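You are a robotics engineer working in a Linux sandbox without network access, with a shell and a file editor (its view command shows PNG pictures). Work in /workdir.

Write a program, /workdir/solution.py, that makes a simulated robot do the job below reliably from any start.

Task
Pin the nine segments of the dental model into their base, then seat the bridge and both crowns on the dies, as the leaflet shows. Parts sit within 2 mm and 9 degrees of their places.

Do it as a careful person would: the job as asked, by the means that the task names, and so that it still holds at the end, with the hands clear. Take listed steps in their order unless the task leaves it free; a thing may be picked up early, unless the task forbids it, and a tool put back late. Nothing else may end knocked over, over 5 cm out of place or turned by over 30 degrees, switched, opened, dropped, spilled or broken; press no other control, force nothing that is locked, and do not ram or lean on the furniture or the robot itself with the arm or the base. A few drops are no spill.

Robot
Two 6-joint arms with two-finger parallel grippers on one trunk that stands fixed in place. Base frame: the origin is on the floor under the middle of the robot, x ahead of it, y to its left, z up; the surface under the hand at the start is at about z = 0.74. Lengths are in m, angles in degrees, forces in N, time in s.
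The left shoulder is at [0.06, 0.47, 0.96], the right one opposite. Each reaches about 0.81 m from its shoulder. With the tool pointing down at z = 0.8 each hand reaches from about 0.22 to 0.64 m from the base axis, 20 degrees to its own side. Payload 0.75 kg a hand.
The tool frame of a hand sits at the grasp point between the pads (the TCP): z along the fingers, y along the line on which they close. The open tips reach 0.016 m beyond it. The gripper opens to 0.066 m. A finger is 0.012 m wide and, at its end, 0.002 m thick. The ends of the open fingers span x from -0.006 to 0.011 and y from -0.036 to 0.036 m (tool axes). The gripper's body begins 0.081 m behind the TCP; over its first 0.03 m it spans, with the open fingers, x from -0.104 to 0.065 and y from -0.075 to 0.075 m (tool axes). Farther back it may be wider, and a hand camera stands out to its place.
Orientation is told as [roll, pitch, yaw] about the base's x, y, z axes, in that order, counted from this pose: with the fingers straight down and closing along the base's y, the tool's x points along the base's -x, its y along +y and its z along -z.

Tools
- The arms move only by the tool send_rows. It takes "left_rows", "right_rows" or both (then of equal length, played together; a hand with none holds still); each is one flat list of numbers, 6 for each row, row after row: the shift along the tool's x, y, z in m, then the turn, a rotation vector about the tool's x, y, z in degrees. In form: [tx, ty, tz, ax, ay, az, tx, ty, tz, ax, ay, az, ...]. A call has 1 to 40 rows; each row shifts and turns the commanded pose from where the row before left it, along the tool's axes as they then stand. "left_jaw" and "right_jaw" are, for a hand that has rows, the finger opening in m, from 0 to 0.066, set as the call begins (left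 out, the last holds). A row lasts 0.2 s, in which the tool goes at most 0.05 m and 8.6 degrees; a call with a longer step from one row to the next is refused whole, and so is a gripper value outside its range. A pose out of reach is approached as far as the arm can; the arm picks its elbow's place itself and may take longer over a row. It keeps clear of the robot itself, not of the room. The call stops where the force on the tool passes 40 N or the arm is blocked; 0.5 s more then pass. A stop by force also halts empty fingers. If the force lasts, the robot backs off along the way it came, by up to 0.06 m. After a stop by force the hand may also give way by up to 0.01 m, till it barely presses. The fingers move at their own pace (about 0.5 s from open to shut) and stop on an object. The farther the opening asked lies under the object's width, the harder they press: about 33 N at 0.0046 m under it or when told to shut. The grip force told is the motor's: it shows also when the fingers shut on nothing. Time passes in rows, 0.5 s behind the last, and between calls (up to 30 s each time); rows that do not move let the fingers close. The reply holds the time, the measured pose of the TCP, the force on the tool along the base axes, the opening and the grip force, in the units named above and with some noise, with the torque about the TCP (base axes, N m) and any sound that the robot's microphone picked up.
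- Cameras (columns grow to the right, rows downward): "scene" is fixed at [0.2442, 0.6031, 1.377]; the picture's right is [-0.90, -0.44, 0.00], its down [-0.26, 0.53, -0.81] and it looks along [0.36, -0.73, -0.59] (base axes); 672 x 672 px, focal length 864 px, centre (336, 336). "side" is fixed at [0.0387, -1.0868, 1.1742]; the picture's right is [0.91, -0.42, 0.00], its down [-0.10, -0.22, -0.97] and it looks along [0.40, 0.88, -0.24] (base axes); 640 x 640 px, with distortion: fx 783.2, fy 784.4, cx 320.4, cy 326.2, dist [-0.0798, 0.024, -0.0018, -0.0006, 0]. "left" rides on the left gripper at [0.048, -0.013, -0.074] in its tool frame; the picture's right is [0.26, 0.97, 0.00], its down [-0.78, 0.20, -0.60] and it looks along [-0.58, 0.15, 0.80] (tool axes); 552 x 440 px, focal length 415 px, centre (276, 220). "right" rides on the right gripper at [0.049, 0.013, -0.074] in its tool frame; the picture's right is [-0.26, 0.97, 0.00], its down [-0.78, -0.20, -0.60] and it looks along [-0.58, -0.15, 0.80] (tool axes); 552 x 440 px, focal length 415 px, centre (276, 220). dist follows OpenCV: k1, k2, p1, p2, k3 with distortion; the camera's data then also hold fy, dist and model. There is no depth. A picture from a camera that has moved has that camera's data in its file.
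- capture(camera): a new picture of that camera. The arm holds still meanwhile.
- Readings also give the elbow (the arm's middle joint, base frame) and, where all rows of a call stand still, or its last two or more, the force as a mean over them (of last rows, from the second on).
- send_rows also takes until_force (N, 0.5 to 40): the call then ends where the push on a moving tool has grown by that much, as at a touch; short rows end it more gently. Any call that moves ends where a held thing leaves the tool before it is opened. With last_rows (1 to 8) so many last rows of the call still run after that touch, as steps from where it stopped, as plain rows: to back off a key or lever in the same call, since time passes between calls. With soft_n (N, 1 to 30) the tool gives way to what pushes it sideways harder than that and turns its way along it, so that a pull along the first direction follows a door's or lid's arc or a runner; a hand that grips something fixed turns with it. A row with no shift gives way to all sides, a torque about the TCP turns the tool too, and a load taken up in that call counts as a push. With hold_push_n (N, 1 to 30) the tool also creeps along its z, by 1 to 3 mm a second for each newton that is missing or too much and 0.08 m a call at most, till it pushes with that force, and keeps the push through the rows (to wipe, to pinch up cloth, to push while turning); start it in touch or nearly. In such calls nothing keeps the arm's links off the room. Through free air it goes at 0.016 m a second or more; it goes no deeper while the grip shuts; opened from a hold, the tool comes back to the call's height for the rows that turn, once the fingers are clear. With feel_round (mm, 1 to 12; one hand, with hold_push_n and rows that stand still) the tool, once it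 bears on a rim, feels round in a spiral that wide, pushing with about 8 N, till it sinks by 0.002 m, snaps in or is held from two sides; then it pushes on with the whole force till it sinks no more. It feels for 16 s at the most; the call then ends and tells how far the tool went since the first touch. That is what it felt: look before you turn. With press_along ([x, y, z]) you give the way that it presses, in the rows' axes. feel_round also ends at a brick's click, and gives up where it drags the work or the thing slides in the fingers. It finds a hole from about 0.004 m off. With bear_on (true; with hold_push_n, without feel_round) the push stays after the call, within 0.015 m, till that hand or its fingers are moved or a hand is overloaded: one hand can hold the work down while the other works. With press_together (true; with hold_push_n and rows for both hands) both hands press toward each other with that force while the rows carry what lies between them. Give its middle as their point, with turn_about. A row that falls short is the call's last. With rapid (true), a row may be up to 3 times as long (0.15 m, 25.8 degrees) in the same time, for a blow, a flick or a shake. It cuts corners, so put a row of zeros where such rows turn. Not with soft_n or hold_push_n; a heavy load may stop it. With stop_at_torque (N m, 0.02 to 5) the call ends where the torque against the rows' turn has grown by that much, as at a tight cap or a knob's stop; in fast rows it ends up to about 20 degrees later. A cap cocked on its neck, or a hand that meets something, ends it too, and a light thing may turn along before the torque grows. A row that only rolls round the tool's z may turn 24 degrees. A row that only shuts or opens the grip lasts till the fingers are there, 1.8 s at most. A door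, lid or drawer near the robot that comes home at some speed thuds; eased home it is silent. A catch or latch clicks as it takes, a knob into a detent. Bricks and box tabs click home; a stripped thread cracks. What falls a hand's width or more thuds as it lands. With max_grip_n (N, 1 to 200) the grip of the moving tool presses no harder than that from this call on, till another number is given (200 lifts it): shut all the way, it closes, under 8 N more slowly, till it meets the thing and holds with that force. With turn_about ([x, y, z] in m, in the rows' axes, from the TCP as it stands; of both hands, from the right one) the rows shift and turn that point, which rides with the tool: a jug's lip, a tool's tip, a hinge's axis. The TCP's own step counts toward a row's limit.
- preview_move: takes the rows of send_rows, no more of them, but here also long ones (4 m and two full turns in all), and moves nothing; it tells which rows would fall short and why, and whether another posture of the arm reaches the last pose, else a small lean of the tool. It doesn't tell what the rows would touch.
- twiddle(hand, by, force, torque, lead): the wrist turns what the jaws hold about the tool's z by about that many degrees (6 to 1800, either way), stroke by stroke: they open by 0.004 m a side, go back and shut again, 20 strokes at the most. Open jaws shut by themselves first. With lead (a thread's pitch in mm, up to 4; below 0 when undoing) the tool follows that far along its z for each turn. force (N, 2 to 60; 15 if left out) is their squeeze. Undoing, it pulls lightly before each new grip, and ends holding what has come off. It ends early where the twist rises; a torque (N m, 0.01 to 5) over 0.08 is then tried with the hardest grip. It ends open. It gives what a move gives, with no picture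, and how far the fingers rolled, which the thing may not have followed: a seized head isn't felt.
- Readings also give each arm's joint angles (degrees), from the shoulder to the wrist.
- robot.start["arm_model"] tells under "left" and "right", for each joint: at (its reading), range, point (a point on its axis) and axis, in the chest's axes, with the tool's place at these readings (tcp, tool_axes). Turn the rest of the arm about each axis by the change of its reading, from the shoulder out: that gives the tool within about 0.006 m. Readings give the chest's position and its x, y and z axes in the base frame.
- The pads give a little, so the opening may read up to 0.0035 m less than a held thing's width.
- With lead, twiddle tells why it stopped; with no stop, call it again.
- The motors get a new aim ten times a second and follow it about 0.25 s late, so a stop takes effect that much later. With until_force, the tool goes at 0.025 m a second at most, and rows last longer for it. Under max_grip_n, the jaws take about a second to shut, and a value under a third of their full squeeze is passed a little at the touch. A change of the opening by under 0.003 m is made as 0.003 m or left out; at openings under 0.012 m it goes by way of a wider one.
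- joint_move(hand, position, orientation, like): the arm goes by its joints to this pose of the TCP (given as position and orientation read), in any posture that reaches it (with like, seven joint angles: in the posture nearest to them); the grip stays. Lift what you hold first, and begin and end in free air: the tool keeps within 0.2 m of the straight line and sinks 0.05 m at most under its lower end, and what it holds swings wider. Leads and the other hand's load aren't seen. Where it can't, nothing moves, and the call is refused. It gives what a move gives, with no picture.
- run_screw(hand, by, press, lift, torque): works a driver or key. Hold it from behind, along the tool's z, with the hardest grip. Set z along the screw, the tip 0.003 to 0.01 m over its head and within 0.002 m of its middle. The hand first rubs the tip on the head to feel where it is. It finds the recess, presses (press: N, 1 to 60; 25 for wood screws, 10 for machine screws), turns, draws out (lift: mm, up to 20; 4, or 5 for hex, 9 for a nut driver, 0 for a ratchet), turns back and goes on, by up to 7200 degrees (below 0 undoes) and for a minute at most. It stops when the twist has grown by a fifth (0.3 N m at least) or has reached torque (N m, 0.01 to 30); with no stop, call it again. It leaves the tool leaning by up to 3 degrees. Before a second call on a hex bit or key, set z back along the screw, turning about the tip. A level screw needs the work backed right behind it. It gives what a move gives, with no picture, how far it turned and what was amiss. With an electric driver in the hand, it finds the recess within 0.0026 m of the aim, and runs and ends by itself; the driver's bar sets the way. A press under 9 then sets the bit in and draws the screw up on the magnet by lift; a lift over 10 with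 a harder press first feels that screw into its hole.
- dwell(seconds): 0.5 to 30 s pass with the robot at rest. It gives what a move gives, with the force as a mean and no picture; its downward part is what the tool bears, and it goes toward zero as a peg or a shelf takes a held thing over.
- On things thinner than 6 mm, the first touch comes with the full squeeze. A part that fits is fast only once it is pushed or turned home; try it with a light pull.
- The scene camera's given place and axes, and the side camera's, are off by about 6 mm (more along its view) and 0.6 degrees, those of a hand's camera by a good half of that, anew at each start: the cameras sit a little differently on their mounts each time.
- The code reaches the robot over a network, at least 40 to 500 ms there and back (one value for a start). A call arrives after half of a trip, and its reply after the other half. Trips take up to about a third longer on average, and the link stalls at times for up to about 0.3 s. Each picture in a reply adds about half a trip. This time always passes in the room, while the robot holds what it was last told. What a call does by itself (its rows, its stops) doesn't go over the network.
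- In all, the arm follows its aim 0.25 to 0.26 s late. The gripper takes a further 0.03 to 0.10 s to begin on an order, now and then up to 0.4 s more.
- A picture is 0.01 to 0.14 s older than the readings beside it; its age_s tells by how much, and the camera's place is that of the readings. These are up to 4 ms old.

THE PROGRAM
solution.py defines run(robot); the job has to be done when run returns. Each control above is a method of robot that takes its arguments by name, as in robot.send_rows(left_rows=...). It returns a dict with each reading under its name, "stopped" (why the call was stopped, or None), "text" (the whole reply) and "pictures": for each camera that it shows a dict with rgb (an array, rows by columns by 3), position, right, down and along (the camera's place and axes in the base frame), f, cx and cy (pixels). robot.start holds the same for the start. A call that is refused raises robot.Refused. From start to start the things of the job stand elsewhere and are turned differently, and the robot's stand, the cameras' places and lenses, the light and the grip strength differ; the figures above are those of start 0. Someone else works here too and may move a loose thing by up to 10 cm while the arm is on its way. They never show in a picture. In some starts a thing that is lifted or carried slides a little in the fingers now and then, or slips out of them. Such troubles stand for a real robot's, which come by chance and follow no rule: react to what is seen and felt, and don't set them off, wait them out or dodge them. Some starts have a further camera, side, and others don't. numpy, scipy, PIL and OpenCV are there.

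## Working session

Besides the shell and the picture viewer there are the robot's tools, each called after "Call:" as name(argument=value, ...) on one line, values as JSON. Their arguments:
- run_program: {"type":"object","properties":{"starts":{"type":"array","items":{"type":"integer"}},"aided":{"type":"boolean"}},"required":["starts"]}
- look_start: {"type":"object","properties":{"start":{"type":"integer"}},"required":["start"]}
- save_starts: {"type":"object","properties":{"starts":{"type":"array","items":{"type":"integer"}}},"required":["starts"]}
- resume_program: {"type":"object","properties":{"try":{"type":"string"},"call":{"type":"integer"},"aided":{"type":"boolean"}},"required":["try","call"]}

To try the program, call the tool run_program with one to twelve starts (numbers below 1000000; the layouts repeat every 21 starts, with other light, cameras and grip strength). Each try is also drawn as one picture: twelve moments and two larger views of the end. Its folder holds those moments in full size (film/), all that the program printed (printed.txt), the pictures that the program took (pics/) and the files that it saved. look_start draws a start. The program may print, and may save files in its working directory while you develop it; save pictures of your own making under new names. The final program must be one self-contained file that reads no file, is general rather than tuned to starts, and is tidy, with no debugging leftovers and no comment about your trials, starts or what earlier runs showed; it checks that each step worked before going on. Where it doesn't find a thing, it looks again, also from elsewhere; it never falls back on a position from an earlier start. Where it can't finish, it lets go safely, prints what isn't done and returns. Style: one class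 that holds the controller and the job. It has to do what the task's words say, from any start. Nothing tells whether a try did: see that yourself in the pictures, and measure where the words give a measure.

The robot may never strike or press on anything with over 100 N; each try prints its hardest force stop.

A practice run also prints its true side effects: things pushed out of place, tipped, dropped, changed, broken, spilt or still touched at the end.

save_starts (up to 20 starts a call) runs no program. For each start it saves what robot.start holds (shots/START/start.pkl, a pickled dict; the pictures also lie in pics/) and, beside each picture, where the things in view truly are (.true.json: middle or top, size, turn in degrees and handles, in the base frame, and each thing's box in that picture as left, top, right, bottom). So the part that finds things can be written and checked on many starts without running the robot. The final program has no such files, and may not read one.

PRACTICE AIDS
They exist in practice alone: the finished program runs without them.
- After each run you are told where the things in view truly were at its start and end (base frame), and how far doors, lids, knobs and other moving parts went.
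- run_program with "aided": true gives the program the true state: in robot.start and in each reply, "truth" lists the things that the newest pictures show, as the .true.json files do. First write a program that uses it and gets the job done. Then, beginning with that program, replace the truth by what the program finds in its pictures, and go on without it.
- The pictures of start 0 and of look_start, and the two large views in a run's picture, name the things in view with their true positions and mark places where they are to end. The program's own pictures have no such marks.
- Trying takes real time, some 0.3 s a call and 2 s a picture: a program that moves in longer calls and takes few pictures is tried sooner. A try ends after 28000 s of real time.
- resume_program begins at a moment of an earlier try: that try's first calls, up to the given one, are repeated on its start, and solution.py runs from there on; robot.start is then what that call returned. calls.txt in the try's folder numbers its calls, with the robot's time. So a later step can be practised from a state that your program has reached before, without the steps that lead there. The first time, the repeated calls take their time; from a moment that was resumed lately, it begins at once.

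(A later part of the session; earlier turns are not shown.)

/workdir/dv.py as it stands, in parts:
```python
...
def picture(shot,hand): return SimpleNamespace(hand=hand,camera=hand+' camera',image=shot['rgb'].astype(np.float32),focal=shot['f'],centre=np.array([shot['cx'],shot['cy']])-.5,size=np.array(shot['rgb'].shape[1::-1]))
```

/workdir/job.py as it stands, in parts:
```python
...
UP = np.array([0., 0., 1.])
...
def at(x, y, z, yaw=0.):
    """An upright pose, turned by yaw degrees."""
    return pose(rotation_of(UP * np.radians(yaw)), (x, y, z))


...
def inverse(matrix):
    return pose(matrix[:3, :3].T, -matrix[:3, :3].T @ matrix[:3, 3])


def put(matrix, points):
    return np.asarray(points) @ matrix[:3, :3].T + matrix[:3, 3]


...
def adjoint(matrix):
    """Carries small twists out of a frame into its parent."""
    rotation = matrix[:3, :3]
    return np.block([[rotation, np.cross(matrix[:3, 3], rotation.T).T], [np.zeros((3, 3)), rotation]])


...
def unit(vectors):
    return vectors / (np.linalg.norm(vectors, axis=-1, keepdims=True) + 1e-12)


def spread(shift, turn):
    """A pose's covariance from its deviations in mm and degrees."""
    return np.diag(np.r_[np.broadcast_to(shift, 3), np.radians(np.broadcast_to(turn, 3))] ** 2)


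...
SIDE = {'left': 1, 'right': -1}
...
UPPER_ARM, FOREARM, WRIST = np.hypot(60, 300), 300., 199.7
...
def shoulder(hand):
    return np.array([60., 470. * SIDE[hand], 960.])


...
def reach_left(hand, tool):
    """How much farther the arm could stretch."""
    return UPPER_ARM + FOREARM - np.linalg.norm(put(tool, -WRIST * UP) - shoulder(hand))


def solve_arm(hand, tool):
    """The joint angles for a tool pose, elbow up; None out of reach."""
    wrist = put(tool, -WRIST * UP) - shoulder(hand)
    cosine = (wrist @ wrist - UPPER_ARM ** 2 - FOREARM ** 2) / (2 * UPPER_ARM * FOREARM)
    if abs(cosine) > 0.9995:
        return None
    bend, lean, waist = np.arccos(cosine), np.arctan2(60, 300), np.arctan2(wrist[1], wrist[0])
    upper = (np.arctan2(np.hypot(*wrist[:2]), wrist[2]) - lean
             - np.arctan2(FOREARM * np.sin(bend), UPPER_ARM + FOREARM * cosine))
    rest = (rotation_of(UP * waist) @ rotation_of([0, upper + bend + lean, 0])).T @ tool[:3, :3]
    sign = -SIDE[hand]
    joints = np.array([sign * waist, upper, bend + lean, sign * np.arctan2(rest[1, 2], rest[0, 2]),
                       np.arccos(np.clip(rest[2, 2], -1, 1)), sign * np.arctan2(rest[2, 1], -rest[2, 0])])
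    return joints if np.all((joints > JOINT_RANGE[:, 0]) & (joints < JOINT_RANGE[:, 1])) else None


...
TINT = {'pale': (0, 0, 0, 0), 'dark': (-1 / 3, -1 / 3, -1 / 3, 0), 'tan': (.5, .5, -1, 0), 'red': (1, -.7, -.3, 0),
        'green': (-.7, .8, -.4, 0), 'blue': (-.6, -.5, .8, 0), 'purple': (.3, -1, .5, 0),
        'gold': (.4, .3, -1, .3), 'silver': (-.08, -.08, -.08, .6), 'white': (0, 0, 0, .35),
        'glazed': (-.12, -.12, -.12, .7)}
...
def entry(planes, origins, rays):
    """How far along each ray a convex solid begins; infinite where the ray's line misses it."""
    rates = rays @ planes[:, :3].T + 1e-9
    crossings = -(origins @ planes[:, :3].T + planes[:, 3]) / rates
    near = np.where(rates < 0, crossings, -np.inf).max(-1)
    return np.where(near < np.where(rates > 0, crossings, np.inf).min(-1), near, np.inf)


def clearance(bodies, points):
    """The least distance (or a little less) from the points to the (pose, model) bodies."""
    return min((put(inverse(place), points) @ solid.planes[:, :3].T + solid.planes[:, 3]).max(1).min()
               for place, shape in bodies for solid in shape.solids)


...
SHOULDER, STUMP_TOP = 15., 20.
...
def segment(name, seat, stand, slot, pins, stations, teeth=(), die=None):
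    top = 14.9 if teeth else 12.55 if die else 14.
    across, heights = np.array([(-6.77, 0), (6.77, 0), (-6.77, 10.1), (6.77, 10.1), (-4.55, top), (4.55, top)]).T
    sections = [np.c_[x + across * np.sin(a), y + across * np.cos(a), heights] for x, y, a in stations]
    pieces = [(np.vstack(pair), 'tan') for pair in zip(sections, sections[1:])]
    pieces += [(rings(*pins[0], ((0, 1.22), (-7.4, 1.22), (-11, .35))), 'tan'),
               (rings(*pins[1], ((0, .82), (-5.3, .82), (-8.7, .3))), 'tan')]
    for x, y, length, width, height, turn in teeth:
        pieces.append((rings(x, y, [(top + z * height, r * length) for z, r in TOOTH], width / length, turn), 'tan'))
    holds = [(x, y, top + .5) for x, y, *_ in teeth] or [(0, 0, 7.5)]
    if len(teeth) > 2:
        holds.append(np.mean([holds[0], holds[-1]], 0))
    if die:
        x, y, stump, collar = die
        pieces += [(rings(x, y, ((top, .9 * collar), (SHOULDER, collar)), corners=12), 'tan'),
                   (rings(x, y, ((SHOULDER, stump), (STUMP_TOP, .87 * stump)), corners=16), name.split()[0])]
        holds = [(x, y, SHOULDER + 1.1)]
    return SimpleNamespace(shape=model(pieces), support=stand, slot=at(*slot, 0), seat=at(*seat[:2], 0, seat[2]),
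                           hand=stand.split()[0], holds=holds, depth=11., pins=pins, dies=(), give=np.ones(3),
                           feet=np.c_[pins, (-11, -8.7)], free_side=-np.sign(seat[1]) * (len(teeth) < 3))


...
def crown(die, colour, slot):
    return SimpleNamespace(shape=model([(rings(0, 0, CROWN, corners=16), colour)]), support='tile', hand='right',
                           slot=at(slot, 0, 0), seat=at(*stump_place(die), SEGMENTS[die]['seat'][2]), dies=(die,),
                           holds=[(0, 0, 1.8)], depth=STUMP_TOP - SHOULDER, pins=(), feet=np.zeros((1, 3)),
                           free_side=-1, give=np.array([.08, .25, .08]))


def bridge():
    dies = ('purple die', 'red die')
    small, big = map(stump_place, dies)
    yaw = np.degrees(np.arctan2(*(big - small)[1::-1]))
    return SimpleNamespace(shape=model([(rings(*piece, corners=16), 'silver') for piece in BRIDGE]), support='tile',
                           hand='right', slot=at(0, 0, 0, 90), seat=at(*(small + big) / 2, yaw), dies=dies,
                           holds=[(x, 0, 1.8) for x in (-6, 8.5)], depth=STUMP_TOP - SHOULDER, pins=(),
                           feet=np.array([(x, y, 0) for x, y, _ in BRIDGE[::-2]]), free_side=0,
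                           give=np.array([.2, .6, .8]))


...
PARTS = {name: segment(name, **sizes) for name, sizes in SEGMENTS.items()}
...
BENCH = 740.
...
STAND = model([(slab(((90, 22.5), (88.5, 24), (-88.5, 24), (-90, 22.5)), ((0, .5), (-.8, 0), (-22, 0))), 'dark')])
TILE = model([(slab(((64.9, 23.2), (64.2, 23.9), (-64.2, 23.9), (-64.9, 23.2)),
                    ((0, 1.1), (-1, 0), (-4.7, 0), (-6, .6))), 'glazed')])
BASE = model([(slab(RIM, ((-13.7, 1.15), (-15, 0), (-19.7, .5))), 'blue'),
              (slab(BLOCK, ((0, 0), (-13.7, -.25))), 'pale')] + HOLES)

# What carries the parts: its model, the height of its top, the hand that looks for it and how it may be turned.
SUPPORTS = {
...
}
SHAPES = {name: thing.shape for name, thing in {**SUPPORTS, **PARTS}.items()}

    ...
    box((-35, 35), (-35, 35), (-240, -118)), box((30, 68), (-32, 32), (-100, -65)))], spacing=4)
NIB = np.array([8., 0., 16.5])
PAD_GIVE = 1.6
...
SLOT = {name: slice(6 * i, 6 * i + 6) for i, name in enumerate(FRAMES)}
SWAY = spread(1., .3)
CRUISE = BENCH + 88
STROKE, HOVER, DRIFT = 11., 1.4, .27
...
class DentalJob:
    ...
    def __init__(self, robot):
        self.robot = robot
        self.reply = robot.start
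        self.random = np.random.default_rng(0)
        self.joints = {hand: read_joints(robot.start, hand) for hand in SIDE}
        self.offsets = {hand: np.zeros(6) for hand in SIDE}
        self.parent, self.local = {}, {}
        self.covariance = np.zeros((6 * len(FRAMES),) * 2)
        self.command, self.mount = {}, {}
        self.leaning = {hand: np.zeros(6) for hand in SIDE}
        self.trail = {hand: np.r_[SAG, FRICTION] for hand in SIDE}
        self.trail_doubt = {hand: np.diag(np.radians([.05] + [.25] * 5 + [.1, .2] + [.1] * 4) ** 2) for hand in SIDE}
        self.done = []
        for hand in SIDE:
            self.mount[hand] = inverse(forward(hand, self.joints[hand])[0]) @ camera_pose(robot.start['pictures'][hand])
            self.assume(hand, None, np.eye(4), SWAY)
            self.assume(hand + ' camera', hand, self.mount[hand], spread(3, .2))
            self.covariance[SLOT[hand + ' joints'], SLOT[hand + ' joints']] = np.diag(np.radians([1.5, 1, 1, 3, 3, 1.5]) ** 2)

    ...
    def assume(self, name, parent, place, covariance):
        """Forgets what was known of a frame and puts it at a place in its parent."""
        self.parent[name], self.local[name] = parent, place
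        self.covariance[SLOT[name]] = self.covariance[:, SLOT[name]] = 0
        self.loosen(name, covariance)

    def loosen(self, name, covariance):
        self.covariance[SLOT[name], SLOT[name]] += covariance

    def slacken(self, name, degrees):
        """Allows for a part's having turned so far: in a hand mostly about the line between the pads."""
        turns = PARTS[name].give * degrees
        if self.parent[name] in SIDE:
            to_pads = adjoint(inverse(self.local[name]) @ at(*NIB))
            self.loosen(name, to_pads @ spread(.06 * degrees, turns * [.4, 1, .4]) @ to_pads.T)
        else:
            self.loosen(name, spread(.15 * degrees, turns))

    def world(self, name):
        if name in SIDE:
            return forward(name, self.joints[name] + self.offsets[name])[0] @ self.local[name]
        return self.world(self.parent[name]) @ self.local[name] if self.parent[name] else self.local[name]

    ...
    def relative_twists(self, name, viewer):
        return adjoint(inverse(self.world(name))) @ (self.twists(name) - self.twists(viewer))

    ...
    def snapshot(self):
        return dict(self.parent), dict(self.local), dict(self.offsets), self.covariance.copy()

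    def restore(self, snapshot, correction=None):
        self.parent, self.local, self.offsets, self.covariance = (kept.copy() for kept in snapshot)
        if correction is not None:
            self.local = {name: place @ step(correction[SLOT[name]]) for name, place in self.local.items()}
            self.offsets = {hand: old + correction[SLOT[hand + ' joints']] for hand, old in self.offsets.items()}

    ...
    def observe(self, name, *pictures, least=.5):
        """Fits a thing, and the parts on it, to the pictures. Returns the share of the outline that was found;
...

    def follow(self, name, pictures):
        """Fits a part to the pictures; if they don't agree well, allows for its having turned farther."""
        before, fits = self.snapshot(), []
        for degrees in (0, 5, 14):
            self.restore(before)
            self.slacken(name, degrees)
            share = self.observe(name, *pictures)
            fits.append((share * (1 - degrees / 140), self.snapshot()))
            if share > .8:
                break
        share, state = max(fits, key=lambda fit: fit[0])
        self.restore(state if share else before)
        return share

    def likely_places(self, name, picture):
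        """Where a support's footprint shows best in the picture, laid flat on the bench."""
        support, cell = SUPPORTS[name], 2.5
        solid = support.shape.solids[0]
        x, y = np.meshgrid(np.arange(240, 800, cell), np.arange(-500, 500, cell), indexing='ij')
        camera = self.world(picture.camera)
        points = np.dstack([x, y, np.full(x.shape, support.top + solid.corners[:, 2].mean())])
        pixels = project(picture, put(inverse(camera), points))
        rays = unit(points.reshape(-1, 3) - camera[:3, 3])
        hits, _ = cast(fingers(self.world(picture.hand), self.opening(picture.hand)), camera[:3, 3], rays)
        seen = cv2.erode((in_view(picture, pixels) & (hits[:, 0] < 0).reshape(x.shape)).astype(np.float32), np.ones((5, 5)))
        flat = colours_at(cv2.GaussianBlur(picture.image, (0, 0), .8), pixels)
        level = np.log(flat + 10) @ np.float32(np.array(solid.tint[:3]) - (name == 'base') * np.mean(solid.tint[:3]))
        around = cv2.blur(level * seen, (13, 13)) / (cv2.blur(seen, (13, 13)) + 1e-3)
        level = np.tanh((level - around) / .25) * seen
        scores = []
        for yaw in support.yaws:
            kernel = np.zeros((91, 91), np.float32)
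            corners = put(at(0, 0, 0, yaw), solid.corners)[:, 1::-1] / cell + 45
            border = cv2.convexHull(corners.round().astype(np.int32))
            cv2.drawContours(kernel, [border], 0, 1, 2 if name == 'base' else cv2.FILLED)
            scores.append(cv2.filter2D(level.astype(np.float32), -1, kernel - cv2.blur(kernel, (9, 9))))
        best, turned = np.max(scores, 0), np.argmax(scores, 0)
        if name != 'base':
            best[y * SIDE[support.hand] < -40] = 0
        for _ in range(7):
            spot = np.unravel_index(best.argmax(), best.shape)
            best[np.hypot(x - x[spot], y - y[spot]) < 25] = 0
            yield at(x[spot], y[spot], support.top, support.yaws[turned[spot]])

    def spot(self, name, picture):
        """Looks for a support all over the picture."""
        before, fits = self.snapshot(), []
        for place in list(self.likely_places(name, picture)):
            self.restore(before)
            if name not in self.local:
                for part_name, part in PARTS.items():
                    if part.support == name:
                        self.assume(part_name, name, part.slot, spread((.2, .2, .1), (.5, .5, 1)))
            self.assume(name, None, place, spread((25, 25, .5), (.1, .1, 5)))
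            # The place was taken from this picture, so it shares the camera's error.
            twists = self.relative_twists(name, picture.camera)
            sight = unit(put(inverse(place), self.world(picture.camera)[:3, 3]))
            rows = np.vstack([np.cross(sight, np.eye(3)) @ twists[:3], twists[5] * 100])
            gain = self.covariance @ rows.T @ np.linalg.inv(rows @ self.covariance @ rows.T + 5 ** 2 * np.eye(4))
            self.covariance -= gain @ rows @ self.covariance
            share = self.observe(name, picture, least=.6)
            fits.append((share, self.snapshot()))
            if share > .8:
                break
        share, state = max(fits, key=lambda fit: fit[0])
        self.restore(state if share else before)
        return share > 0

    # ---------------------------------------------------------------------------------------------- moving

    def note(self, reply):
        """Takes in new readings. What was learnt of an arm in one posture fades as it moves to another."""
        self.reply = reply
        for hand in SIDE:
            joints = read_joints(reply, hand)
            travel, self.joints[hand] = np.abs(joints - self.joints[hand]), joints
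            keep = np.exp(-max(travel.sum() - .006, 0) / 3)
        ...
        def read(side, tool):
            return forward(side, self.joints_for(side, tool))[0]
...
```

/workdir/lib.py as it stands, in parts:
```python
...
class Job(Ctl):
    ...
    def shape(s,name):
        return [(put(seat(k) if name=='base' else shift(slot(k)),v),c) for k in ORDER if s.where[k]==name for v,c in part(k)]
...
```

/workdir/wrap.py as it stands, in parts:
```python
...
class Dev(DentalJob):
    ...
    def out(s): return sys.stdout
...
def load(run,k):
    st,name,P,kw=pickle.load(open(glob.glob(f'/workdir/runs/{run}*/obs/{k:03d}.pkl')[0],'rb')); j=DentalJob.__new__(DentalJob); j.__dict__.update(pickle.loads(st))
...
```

```bash
cd /workdir && python3 - <<'E'
s=open('job.py').read()
s=s.replace("NIB = np.array([8., 0., 16.5])","NIB = np.array([8.7, 0., 16.55])")
s=s.replace("holds = [(x, y, top + .5) for x, y, *_ in teeth] or [(0, 0, 7.5)]","holds = [(x, y, top + .5) for x, y, *_ in teeth] or [(0, 0, 7.2)]")
s=s.replace("holds = [(x, y, SHOULDER + 1.1)]","holds = [(x, y, SHOULDER + 1.4)]")
s=s.replace("holds=[(0, 0, 1.8)]","holds=[(0, 0, 2.2)]").replace("holds=[(x, 0, 1.8) for x in (-6, 8.5)]","holds=[(x, 0, 2.2) for x in (-6, 8.5)]")
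open('job.py','w').write(s)
E
cat tplan.py; (python3 tplan.py 0 1 2 3 4 5 6 7 8 9 10 > tmp/p1.txt &  python3 tplan.py 11 12 13 14 15 16 17 18 19 20 > tmp/p2.txt; wait); cat tmp/p1.txt tmp/p2.txt | cut -c1-330
```

```text
from dv import *
R={k:[] for k in PARTS}; t0=time.time()
for n in map(int,sys.argv[1:]) if sys.argv[1:] else range(21):
    j=offline(n); furnish(j,things(n))
    for k,p in PARTS.items():
        try:
            g=j.plan_grip(k); S=j.world('base')@p.seat; a,t=angles(g.grip); hold=put(g.grip,NIB)
            s='%d/%d x%.0f r%.1f s%.0f m%.0f'%(a%360,t,hold[0],g.release,g.skew,min(reach_left(p.hand,x@g.grip) for x in (S,j.world(k))))
            w=j.plan_watch(k,S@g.grip); h=OTHER[p.hand]; e=put(w@j.local[h+' camera'],(0,0,0))-S[:3,3]; s+=' w%d/%d/%.0f'%(*angles(w),np.linalg.norm(e))
        except Trouble as e: s='FAIL '+str(e)[:20]
        R[k].append(s); j.assume(k,'base',p.seat,spread(.1,.1))
for k,v in R.items(): print(k,'|',' | '.join(v))
print(time.time()-t0)
front teeth segment | 25/35 x14 r0.0 s1 m30 w65/30/234 | 25/40 x14 r0.0 s2 m45 w65/30/234 | 25/40 x14 r0.0 s2 m45 w65/30/234 | 25/40 x14 r0.0 s2 m45 w65/30/234 | 25/35 x14 r0.0 s1 m30 w65/30/234 | 40/40 x14 r0.0 s0 m42 w80/30/234 | 60/45 x-4 r0.0 s12 m49 w95/30/234 | 25/40 x14 r0.0 s2 m45 w65/30/234 | 25/40 x14 r0.0 s2 m45 w65/3
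canine segment | 75/40 x-0 r7.1 s1 m55 w80/30/234 | 105/35 x0 r7.6 s1 m51 w95/30/234 | 90/35 x0 r7.4 s0 m52 w95/30/234 | 105/35 x0 r7.6 s1 m51 w95/30/234 | 90/35 x0 r7.4 s0 m52 w95/30/234 | 90/35 x0 r7.4 s0 m52 w95/30/234 | 90/35 x0 r7.4 s0 m52 w95/30/234 | 90/35 x0 r7.4 s0 m52 w95/30/234 | 105/35 x0 r7.6 s1 m51 w95/30/234 | 90/
purple die | 25/30 x0 r2.6 s0 m42 w-95/30/234 | 25/30 x0 r2.6 s0 m42 w-95/30/234 | 25/30 x0 r2.6 s0 m42 w-95/30/234 | 25/30 x0 r2.6 s0 m42 w-95/30/234 | 25/30 x0 r2.6 s0 m42 w-95/30/234 | 25/30 x0 r2.6 s0 m42 w-95/30/234 | 25/30 x0 r2.6 s0 m42 w-95/30/234 | 25/30 x0 r2.6 s0 m42 w-95/30/234 | 35/30 x-0 r3.4 s0 m46 w-95/30/234 | 2
premolar segment | 180/40 x-4 r0.0 s1 m63 w-80/30/234 | 180/40 x-4 r0.0 s1 m63 w-95/30/234 | 180/40 x-4 r0.0 s1 m63 w-95/30/234 | 180/40 x-4 r0.0 s1 m63 w-95/30/234 | 180/40 x-4 r0.0 s1 m63 w-80/30/234 | 180/40 x-4 r0.0 s1 m63 w-95/30/234 | 180/40 x-4 r0.0 s1 m63 w-95/30/234 | 180/40 x-4 r0.0 s1 m63 w-95/30/234 | 180/40 x-4 r0.0
bare ridge segment | 0/40 x0 r0.0 s0 m25 w-95/30/284 | 0/40 x0 r0.0 s0 m25 w-95/30/284 | 0/40 x0 r0.0 s0 m25 w-95/30/284 | 0/40 x0 r0.0 s0 m25 w-95/30/284 | 0/40 x0 r0.0 s0 m25 w-95/30/284 | 0/40 x0 r0.0 s0 m25 w-95/30/284 | 0/40 x0 r0.0 s0 m25 w-95/30/284 | 0/40 x0 r0.0 s0 m25 w-95/30/284 | 0/40 x0 r0.0 s0 m25 w-95/30/284 | 0/4
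blue die | 210/35 x-0 r1.0 s1 m50 w-80/30/284 | 210/35 x-0 r1.0 s1 m50 w-80/30/284 | 210/35 x-0 r1.0 s1 m50 w-80/30/284 | 210/35 x-0 r1.0 s1 m50 w-80/30/284 | 210/35 x-0 r1.0 s1 m50 w-80/30/284 | 210/35 x-0 r1.0 s1 m50 w-80/30/284 | 210/35 x-0 r1.0 s1 m50 w-80/30/284 | 210/35 x-0 r1.0 s1 m50 w-80/30/284 | 210/35 x-0 r1.0 s1 m50 
red die | 330/45 x-0 r0.0 s0 m37 w80/30/234 | 0/50 x-0 r0.0 s0 m15 w80/30/234 | 335/45 x-0 r0.0 s2 m31 w80/30/234 | 330/45 x-0 r0.0 s0 m35 w80/30/234 | 330/45 x-0 r0.0 s0 m37 w80/30/234 | 330/45 x-0 r0.0 s0 m37 w80/30/234 | 330/45 x-0 r0.0 s0 m37 w80/30/234 | 330/45 x-0 r0.0 s0 m37 w80/30/234 | 345/45 x-0 r0.0 s0 m27 w80/30/234 
green die | FAIL there is no way to h | 135/40 x1 r0.6 s0 m52 w95/30/234 | 130/35 x1 r0.7 s2 m31 w95/30/234 | 135/40 x1 r0.6 s0 m52 w95/30/234 | 105/45 x1 r3.5 s0 m40 w80/30/234 | 120/35 x1 r1.8 s1 m31 w95/30/234 | 130/35 x1 r0.7 s2 m36 w95/30/234 | 135/40 x1 r0.6 s0 m52 w95/30/234 | 135/40 x1 r0.6 s0 m52 w95/30/234 | 90/45 x1 r
back molar segment | 45/35 x-2 r1.0 s4 m76 w-95/45/192 | 45/35 x-2 r1.0 s4 m76 w-95/39/233 | 45/35 x-2 r1.0 s4 m76 w-95/45/192 | 45/35 x-2 r1.0 s4 m76 w-95/45/192 | 45/35 x-2 r1.0 s4 m76 w-95/45/193 | 45/35 x-2 r1.0 s4 m76 w-95/45/193 | 45/35 x-2 r1.0 s4 m76 w-95/45/192 | 45/35 x-2 r1.0 s4 m76 w-95/39/233 | 45/35 x-2 r1.0 s4 m76
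silver bridge | 30/30 x9 r1.0 s1 m51 w-95/32/234 | 30/30 x9 r1.0 s1 m51 w-95/32/234 | 10/35 x9 r0.0 s0 m35 w-95/32/234 | 30/30 x9 r1.0 s1 m51 w-95/32/234 | 30/30 x9 r1.0 s1 m51 w-95/32/234 | 25/35 x9 r0.0 s1 m59 w-95/32/234 | 25/35 x9 r0.0 s1 m59 w-95/32/234 | 30/30 x9 r1.0 s1 m51 w-95/32/234 | 25/25 x9 r1.3 s0 m32 w-95/32/234 |
gold crown | 180/40 x0 r0.0 s0 m41 w-95/30/234 | 210/35 x-0 r0.0 s1 m50 w-95/21/285 | 210/35 x-0 r0.0 s1 m48 w-95/21/285 | 195/35 x0 r0.0 s1 m39 w-95/30/284 | 175/45 x-0 r0.0 s1 m44 w-95/30/234 | 215/35 x0 r0.4 s0 m50 w-95/30/284 | 215/35 x0 r0.4 s0 m50 w-95/30/284 | 185/40 x-0 r0.0 s0 m42 w-95/30/234 | 215/35 x0 r0.4 s0 m50 w-9
white crown | 190/40 x-0 r0.0 s0 m31 w-95/30/234 | 215/35 x0 r0.8 s0 m41 w-95/24/285 | 215/35 x0 r0.8 s0 m41 w-95/24/285 | 215/35 x0 r0.8 s0 m41 w-95/24/285 | 190/45 x-0 r0.0 s0 m44 w-95/30/234 | 215/35 x0 r0.8 s0 m41 w-95/24/285 | 215/35 x0 r0.8 s0 m41 w-95/24/285 | 190/40 x-0 r0.0 s0 m36 w-95/30/234 | 215/35 x0 r0.8 s0 m41 w-9
143.10694313049316
front teeth segment | 45/40 x14 r0.0 s6 m38 w95/30/234 | 25/35 x14 r0.0 s1 m30 w65/30/234 | 25/40 x14 r0.0 s2 m45 w65/30/234 | 25/35 x14 r0.0 s1 m30 w65/30/234 | 45/40 x14 r0.0 s6 m38 w95/30/234 | 60/45 x-4 r0.0 s12 m49 w95/30/234 | 25/40 x14 r0.0 s2 m45 w65/30/234 | 25/40 x14 r0.0 s2 m45 w65/30/234 | 25/40 x14 r0.0 s2 m45 w65/3
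canine segment | 90/35 x0 r7.4 s0 m49 w95/30/234 | 90/35 x0 r7.4 s0 m52 w95/30/234 | 90/35 x0 r7.4 s0 m52 w95/30/234 | 90/35 x0 r7.4 s0 m52 w95/30/234 | 90/35 x0 r7.4 s0 m52 w95/30/234 | 90/35 x0 r7.4 s0 m52 w95/30/234 | 90/35 x0 r7.4 s0 m52 w95/30/234 | 105/35 x0 r7.6 s1 m51 w95/30/234 | 90/35 x0 r7.4 s0 m52 w95/30/234 | 75/40 
purple die | 25/30 x0 r2.6 s0 m42 w-95/30/234 | 25/30 x0 r2.6 s0 m42 w-95/30/234 | 25/30 x0 r2.6 s0 m42 w-95/30/234 | 25/30 x0 r2.6 s0 m42 w-95/30/234 | 25/30 x0 r2.6 s0 m42 w-95/30/234 | 25/30 x0 r2.6 s0 m42 w-95/30/234 | 25/30 x0 r2.6 s0 m42 w-95/30/234 | 25/30 x0 r2.6 s0 m42 w-95/30/234 | 25/30 x0 r2.6 s0 m42 w-95/30/234 | 25
premolar segment | 180/40 x-4 r0.0 s1 m63 w-95/30/234 | 180/40 x-4 r0.0 s1 m63 w-80/30/234 | 180/40 x-4 r0.0 s1 m63 w-95/30/234 | 180/40 x-4 r0.0 s1 m63 w-80/30/234 | 195/30 x-4 r0.0 s5 m41 w-65/30/234 | 180/40 x-4 r0.0 s1 m63 w-95/30/234 | 180/40 x-4 r0.0 s1 m63 w-95/30/234 | 180/40 x-4 r0.0 s1 m63 w-95/30/234 | 180/40 x-4 r0.0
bare ridge segment | 0/40 x0 r0.0 s0 m25 w-95/30/284 | 0/40 x0 r0.0 s0 m25 w-95/30/284 | 0/40 x0 r0.0 s0 m25 w-95/30/284 | 0/40 x0 r0.0 s0 m25 w-95/30/284 | 0/40 x0 r0.0 s0 m25 w-95/30/284 | 0/40 x0 r0.0 s0 m25 w-95/30/284 | 0/40 x0 r0.0 s0 m25 w-95/30/284 | 0/40 x0 r0.0 s0 m25 w-95/30/284 | 0/40 x0 r0.0 s0 m25 w-95/30/284 | 0/4
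blue die | 210/35 x-0 r1.0 s1 m50 w-80/30/284 | 210/35 x-0 r1.0 s1 m48 w-80/30/284 | 210/35 x-0 r1.0 s1 m50 w-80/30/284 | 205/35 x-0 r0.6 s1 m49 w-80/30/234 | 210/35 x-0 r1.0 s1 m50 w-80/30/284 | 210/35 x-0 r1.0 s1 m50 w-80/30/284 | 210/35 x-0 r1.0 s1 m50 w-80/30/284 | 210/35 x-0 r1.0 s1 m50 w-80/30/284 | 210/35 x-0 r1.0 s1 m50 
red die | 330/45 x-0 r0.0 s0 m37 w80/30/234 | 330/45 x-0 r0.0 s0 m37 w80/30/234 | 330/45 x-0 r0.0 s0 m37 w80/30/234 | 330/45 x-0 r0.0 s0 m37 w80/30/234 | 330/45 x-0 r0.0 s0 m37 w80/30/234 | 330/45 x-0 r0.0 s0 m37 w80/30/234 | 335/45 x-0 r0.0 s2 m35 w80/30/234 | 335/45 x-0 r0.0 s2 m32 w80/30/234 | 330/45 x-0 r0.0 s0 m37 w80/30/23
green die | 90/45 x1 r2.2 s0 m18 w80/30/234 | 125/35 x1 r1.4 s0 m32 w95/30/234 | 115/35 x1 r2.0 s1 m29 w95/30/234 | 130/35 x1 r0.7 s2 m36 w95/30/234 | 105/40 x1 r3.4 s0 m34 w80/30/234 | 130/40 x1 r1.2 s1 m52 w95/30/234 | 125/35 x1 r1.4 s0 m34 w95/30/234 | 135/40 x1 r0.6 s0 m52 w95/30/234 | 135/40 x1 r0.6 s0 m52 w95/30/234 | 85/5
back molar segment | 45/35 x-2 r1.0 s4 m76 w-95/45/192 | 45/35 x-2 r1.0 s4 m76 w-95/45/192 | 45/35 x-2 r1.0 s4 m76 w-95/45/192 | 45/35 x-2 r1.0 s4 m76 w-95/45/193 | 45/35 x-2 r1.0 s4 m76 w-95/45/192 | 45/35 x-2 r1.0 s4 m76 w-95/45/192 | 45/35 x-2 r1.0 s4 m76 w-95/45/193 | 45/35 x-2 r1.0 s4 m76 w-95/39/233 | 45/35 x-2 r1.0 s4 m76
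silver bridge | 30/30 x9 r1.0 s1 m51 w-95/32/234 | 30/30 x9 r1.0 s1 m51 w-95/32/234 | 30/30 x9 r1.0 s1 m51 w-95/32/234 | 30/30 x9 r1.0 s1 m51 w-95/32/234 | 5/40 x9 r0.0 s0 m33 w-95/30/284 | 25/35 x9 r0.0 s1 m59 w-95/32/234 | 30/30 x9 r1.0 s1 m51 w-95/32/234 | 30/30 x9 r1.0 s1 m51 w-95/32/234 | 25/35 x9 r0.0 s1 m59 w-95/32/234 | 
gold crown | 190/35 x-0 r0.0 s0 m34 w-95/30/234 | 195/35 x0 r0.0 s1 m41 w-95/30/284 | 205/35 x-0 r0.0 s1 m44 w-80/30/234 | 175/40 x-0 r0.0 s0 m34 w-95/30/234 | 210/35 x-0 r0.0 s1 m47 w-95/21/285 | 195/40 x0 r0.0 s1 m54 w-80/30/234 | 200/35 x0 r0.0 s1 m40 w-80/30/234 | 185/40 x-0 r0.0 s0 m42 w-95/30/234 | 175/40 x-0 r0.0 s0 m34 w
white crown | 185/40 x-0 r0.0 s0 m29 w-95/30/234 | 215/35 x0 r0.8 s0 m41 w-95/24/285 | 205/35 x-0 r0.0 s1 m36 w-80/30/234 | 180/40 x0 r0.0 s0 m20 w-95/30/234 | 215/35 x0 r0.8 s0 m41 w-95/24/285 | 215/35 x0 r0.8 s0 m41 w-95/24/285 | 215/35 x0 r0.8 s0 m41 w-95/24/285 | 200/40 x0 r0.0 s1 m48 w-95/30/234 | FAIL there is no way to h 
129.8393692970276
```

```bash
cd /workdir && python3 - <<'E'
s=open('job.py').read()
def cut(a,b,new):
    global s
    i=s.index(a); j=s.index(b,i) if b else len(s); s=s[:i]+new+s[j:]
def rep(a,b):
    global s
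    assert s.count(a)==1,(a,s.count(a)); s=s.replace(a,b)

rep('''def solve_arm(hand, tool):''','''def within_reach(hand, tool):
    """The pose, drawn toward the shoulder as far as need be."""
    inward = unit((shoulder(hand) - put(tool, -WRIST * UP)) * [1, 1, 0])
    return at(*inward * max(0., 12 - reach_left(hand, tool))) @ tool


def solve_arm(hand, tool):''')
rep("        self.done = []\n","        self.done, self.turned = set(), set()\n")
rep("self.assume(hand + ' camera', hand, self.mount[hand], spread(3, .2))","self.assume(hand + ' camera', hand, self.mount[hand], spread((3, 3, 5), .2))")
cut("    def slacken(self","    def world(self",'''    def slacken(self, name, degrees):
        """Allows for a thing's having turned so far: a support on the bench, a held part mostly about the pads."""
        if name in SUPPORTS:
            self.loosen(name, spread(np.array([.6, .6, 0]) * degrees, .4 * UP * degrees))
        elif self.parent[name] in SIDE:
            to_pads = adjoint(inverse(self.local[name]) @ at(*NIB))
            self.loosen(name, to_pads @ spread(.06 * degrees, PARTS[name].give * degrees * [.4, 1, .4]) @ to_pads.T)
        else:
            self.loosen(name, spread(.15 * degrees, PARTS[name].give * degrees))

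''')
cut("    def follow(self","    def likely_places",'''    def best_fit(self, name, pictures, suppose, options, least=.5, enough=.8, discount=1.):
        """Supposes one option after another and fits a thing to the pictures, till a fit is good enough. Keeps the
        best fit, counting later ones at a discount, and returns its share."""
        before = self.snapshot()
        best = 0., 0., before
        for number, option in enumerate(options):
            self.restore(before)
            suppose(option)
            share = self.observe(name, *pictures, least=least)
            if share * discount ** number > best[0]:
                best = share * discount ** number, share, self.snapshot()
            if share > enough:
                break
        self.restore(best[2])
        return best[1]

    def follow(self, name, pictures):
        """Fits a thing to the pictures; if they don't agree well, allows for its having moved farther."""
        limits = dict(least=.4, enough=.6, discount=.85) if name in SUPPORTS else dict(discount=.955)
        return self.best_fit(name, pictures, lambda degrees: self.slacken(name, degrees), (0, 5, 14), **limits)

''')
cut("        level = np.log(flat + 10) @","        around =","        level = np.log(flat + 10) @ np.float32(support.hue)\n")
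cut("        if name != 'base':\n            best[y","    # ---------------------------------------------------------------------------------------------- moving",'''        if name != 'base':
            best[y * SIDE[support.hand] < -40] = 0
        for other in SUPPORTS.keys() & self.local.keys() - {name}:
            best[covers(SHAPES[other], put(inverse(self.world(other)), points))] = 0
        for _ in range(7):
            spot = np.unravel_index(best.argmax(), best.shape)
            best[np.hypot(x - x[spot], y - y[spot]) < 25] = 0
            yield at(x[spot], y[spot], support.top, support.yaws[turned[spot]])

    def spot(self, name, picture):
        """Looks for a support all over the picture."""
        def suppose(place):
            for part_name, part in PARTS.items():
                if part.support == name and part_name not in self.local:
                    self.assume(part_name, name, part.slot, IN_SLOT)
            self.assume(name, None, place, spread((25, 25, .5), (.1, .1, 5)))
            # The place was taken from this picture, so it shares the camera's error.
            twists = self.relative_twists(name, picture.camera)
            sight = unit(put(inverse(place), self.world(picture.camera)[:3, 3]))
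            rows = np.vstack([np.cross(sight, np.eye(3)) @ twists[:3], twists[5] * 100])
            gain = self.covariance @ rows.T @ np.linalg.inv(rows @ self.covariance @ rows.T + 5 ** 2 * np.eye(4))
            self.covariance -= gain @ rows @ self.covariance
        return self.best_fit(name, [picture], suppose, list(self.likely_places(name, picture)), least=.6)

''')
rep('''def clearance(bodies, points):''','''def covers(shape, points):
    """Which points, in the model's axes, lie over or under its first piece."""
    return np.isfinite(entry(shape.solids[0].planes, points, UP))


def clearance(bodies, points):''')
cut("# What carries the parts","SHAPES = ",'''# What carries the parts: its model, the height of its top, the hand that looks for it, how it may be turned, and
# the weights of red, green and blue by which it stands out.
BLUISH, DARK, ACROSS = (-.5, -.4, .9), TINT['dark'][:3], range(-150, -29, 6)
SUPPORTS = {
    'base': SimpleNamespace(shape=BASE, top=BENCH + 43.7, hand='right', yaws=range(-12, 13, 6), hue=BLUISH),
    'left stand': SimpleNamespace(shape=STAND, top=BENCH + 22, hand='left', yaws=ACROSS, hue=BLUISH),
    'right stand': SimpleNamespace(shape=STAND, top=BENCH + 22, hand='right', yaws=ACROSS, hue=BLUISH),
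    'tile': SimpleNamespace(shape=TILE, top=BENCH + 6, hand='right', yaws=ACROSS, hue=DARK),
}
''')
rep("SWAY = spread(1., .3)\n","SWAY, IN_SLOT, IN_SEAT = spread(1., .3), spread((.2, .2, .1), (.5, .5, 1)), spread(.2, .7)\n")
open('job.py','w').write(s)
E
cat > tfind.py <<'E'
from dv import *
from wrap import load
for d in sorted(glob.glob('runs/030*'))+sorted(glob.glob('runs/025*')):
    run=os.path.basename(d); seen=set(); o=[]
    if not os.path.exists(d+'/ck_front.pkl'): continue
    F=pickle.load(open(d+'/ck_front.pkl','rb'))
    for k in range(3,40):
        j,name,P=load(run,k)
        if name in SUPPORTS and name not in seen:
            seen.add(name); T=F['local'][name]
            e=[np.linalg.norm(p[:2,3]-T[:2,3]) for p in j.likely_places(name,P[0])]; r=[i for i,v in enumerate(e) if v<(45 if name!='base' else 60)]
            o.append('%s rank %s (%.0f)'%(name,r[:1],e[r[0]] if r else -1))
        if len(seen)==4: break
    print(run,*o)
E
python3 tfind.py
```

```text
030_start10 base rank [0] (26) right stand rank [0] (3) tile rank [0] (2) left stand rank [0] (4)
030_start13 base rank [0] (2) right stand rank [0] (2) tile rank [0] (5) left stand rank [0] (0)
030_start15 base rank [0] (23) right stand rank [0] (1) tile rank [0] (3) left stand rank [0] (2)
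030_start3 base rank [0] (17) right stand rank [0] (1) tile rank [0] (4) left stand rank [0] (1)
030_start4 base rank [0] (11) right stand rank [0] (0) tile rank [0] (1) left stand rank [0] (1)
030_start6 base rank [0] (8) right stand rank [0] (1) tile rank [0] (1) left stand rank [0] (3)
030_start8 base rank [0] (27) right stand rank [0] (11) tile rank [0] (10) left stand rank [0] (5)
025_start2 base rank [0] (17) right stand rank [0] (2) tile rank [0] (2) left stand rank [0] (5)
025_start5 base rank [0] (26) right stand rank [0] (4) tile rank [0] (6) left stand rank [0] (3)
025_start7 base rank [0] (39) right stand rank [0] (10) tile rank [0] (10) left stand rank [0] (3)
```

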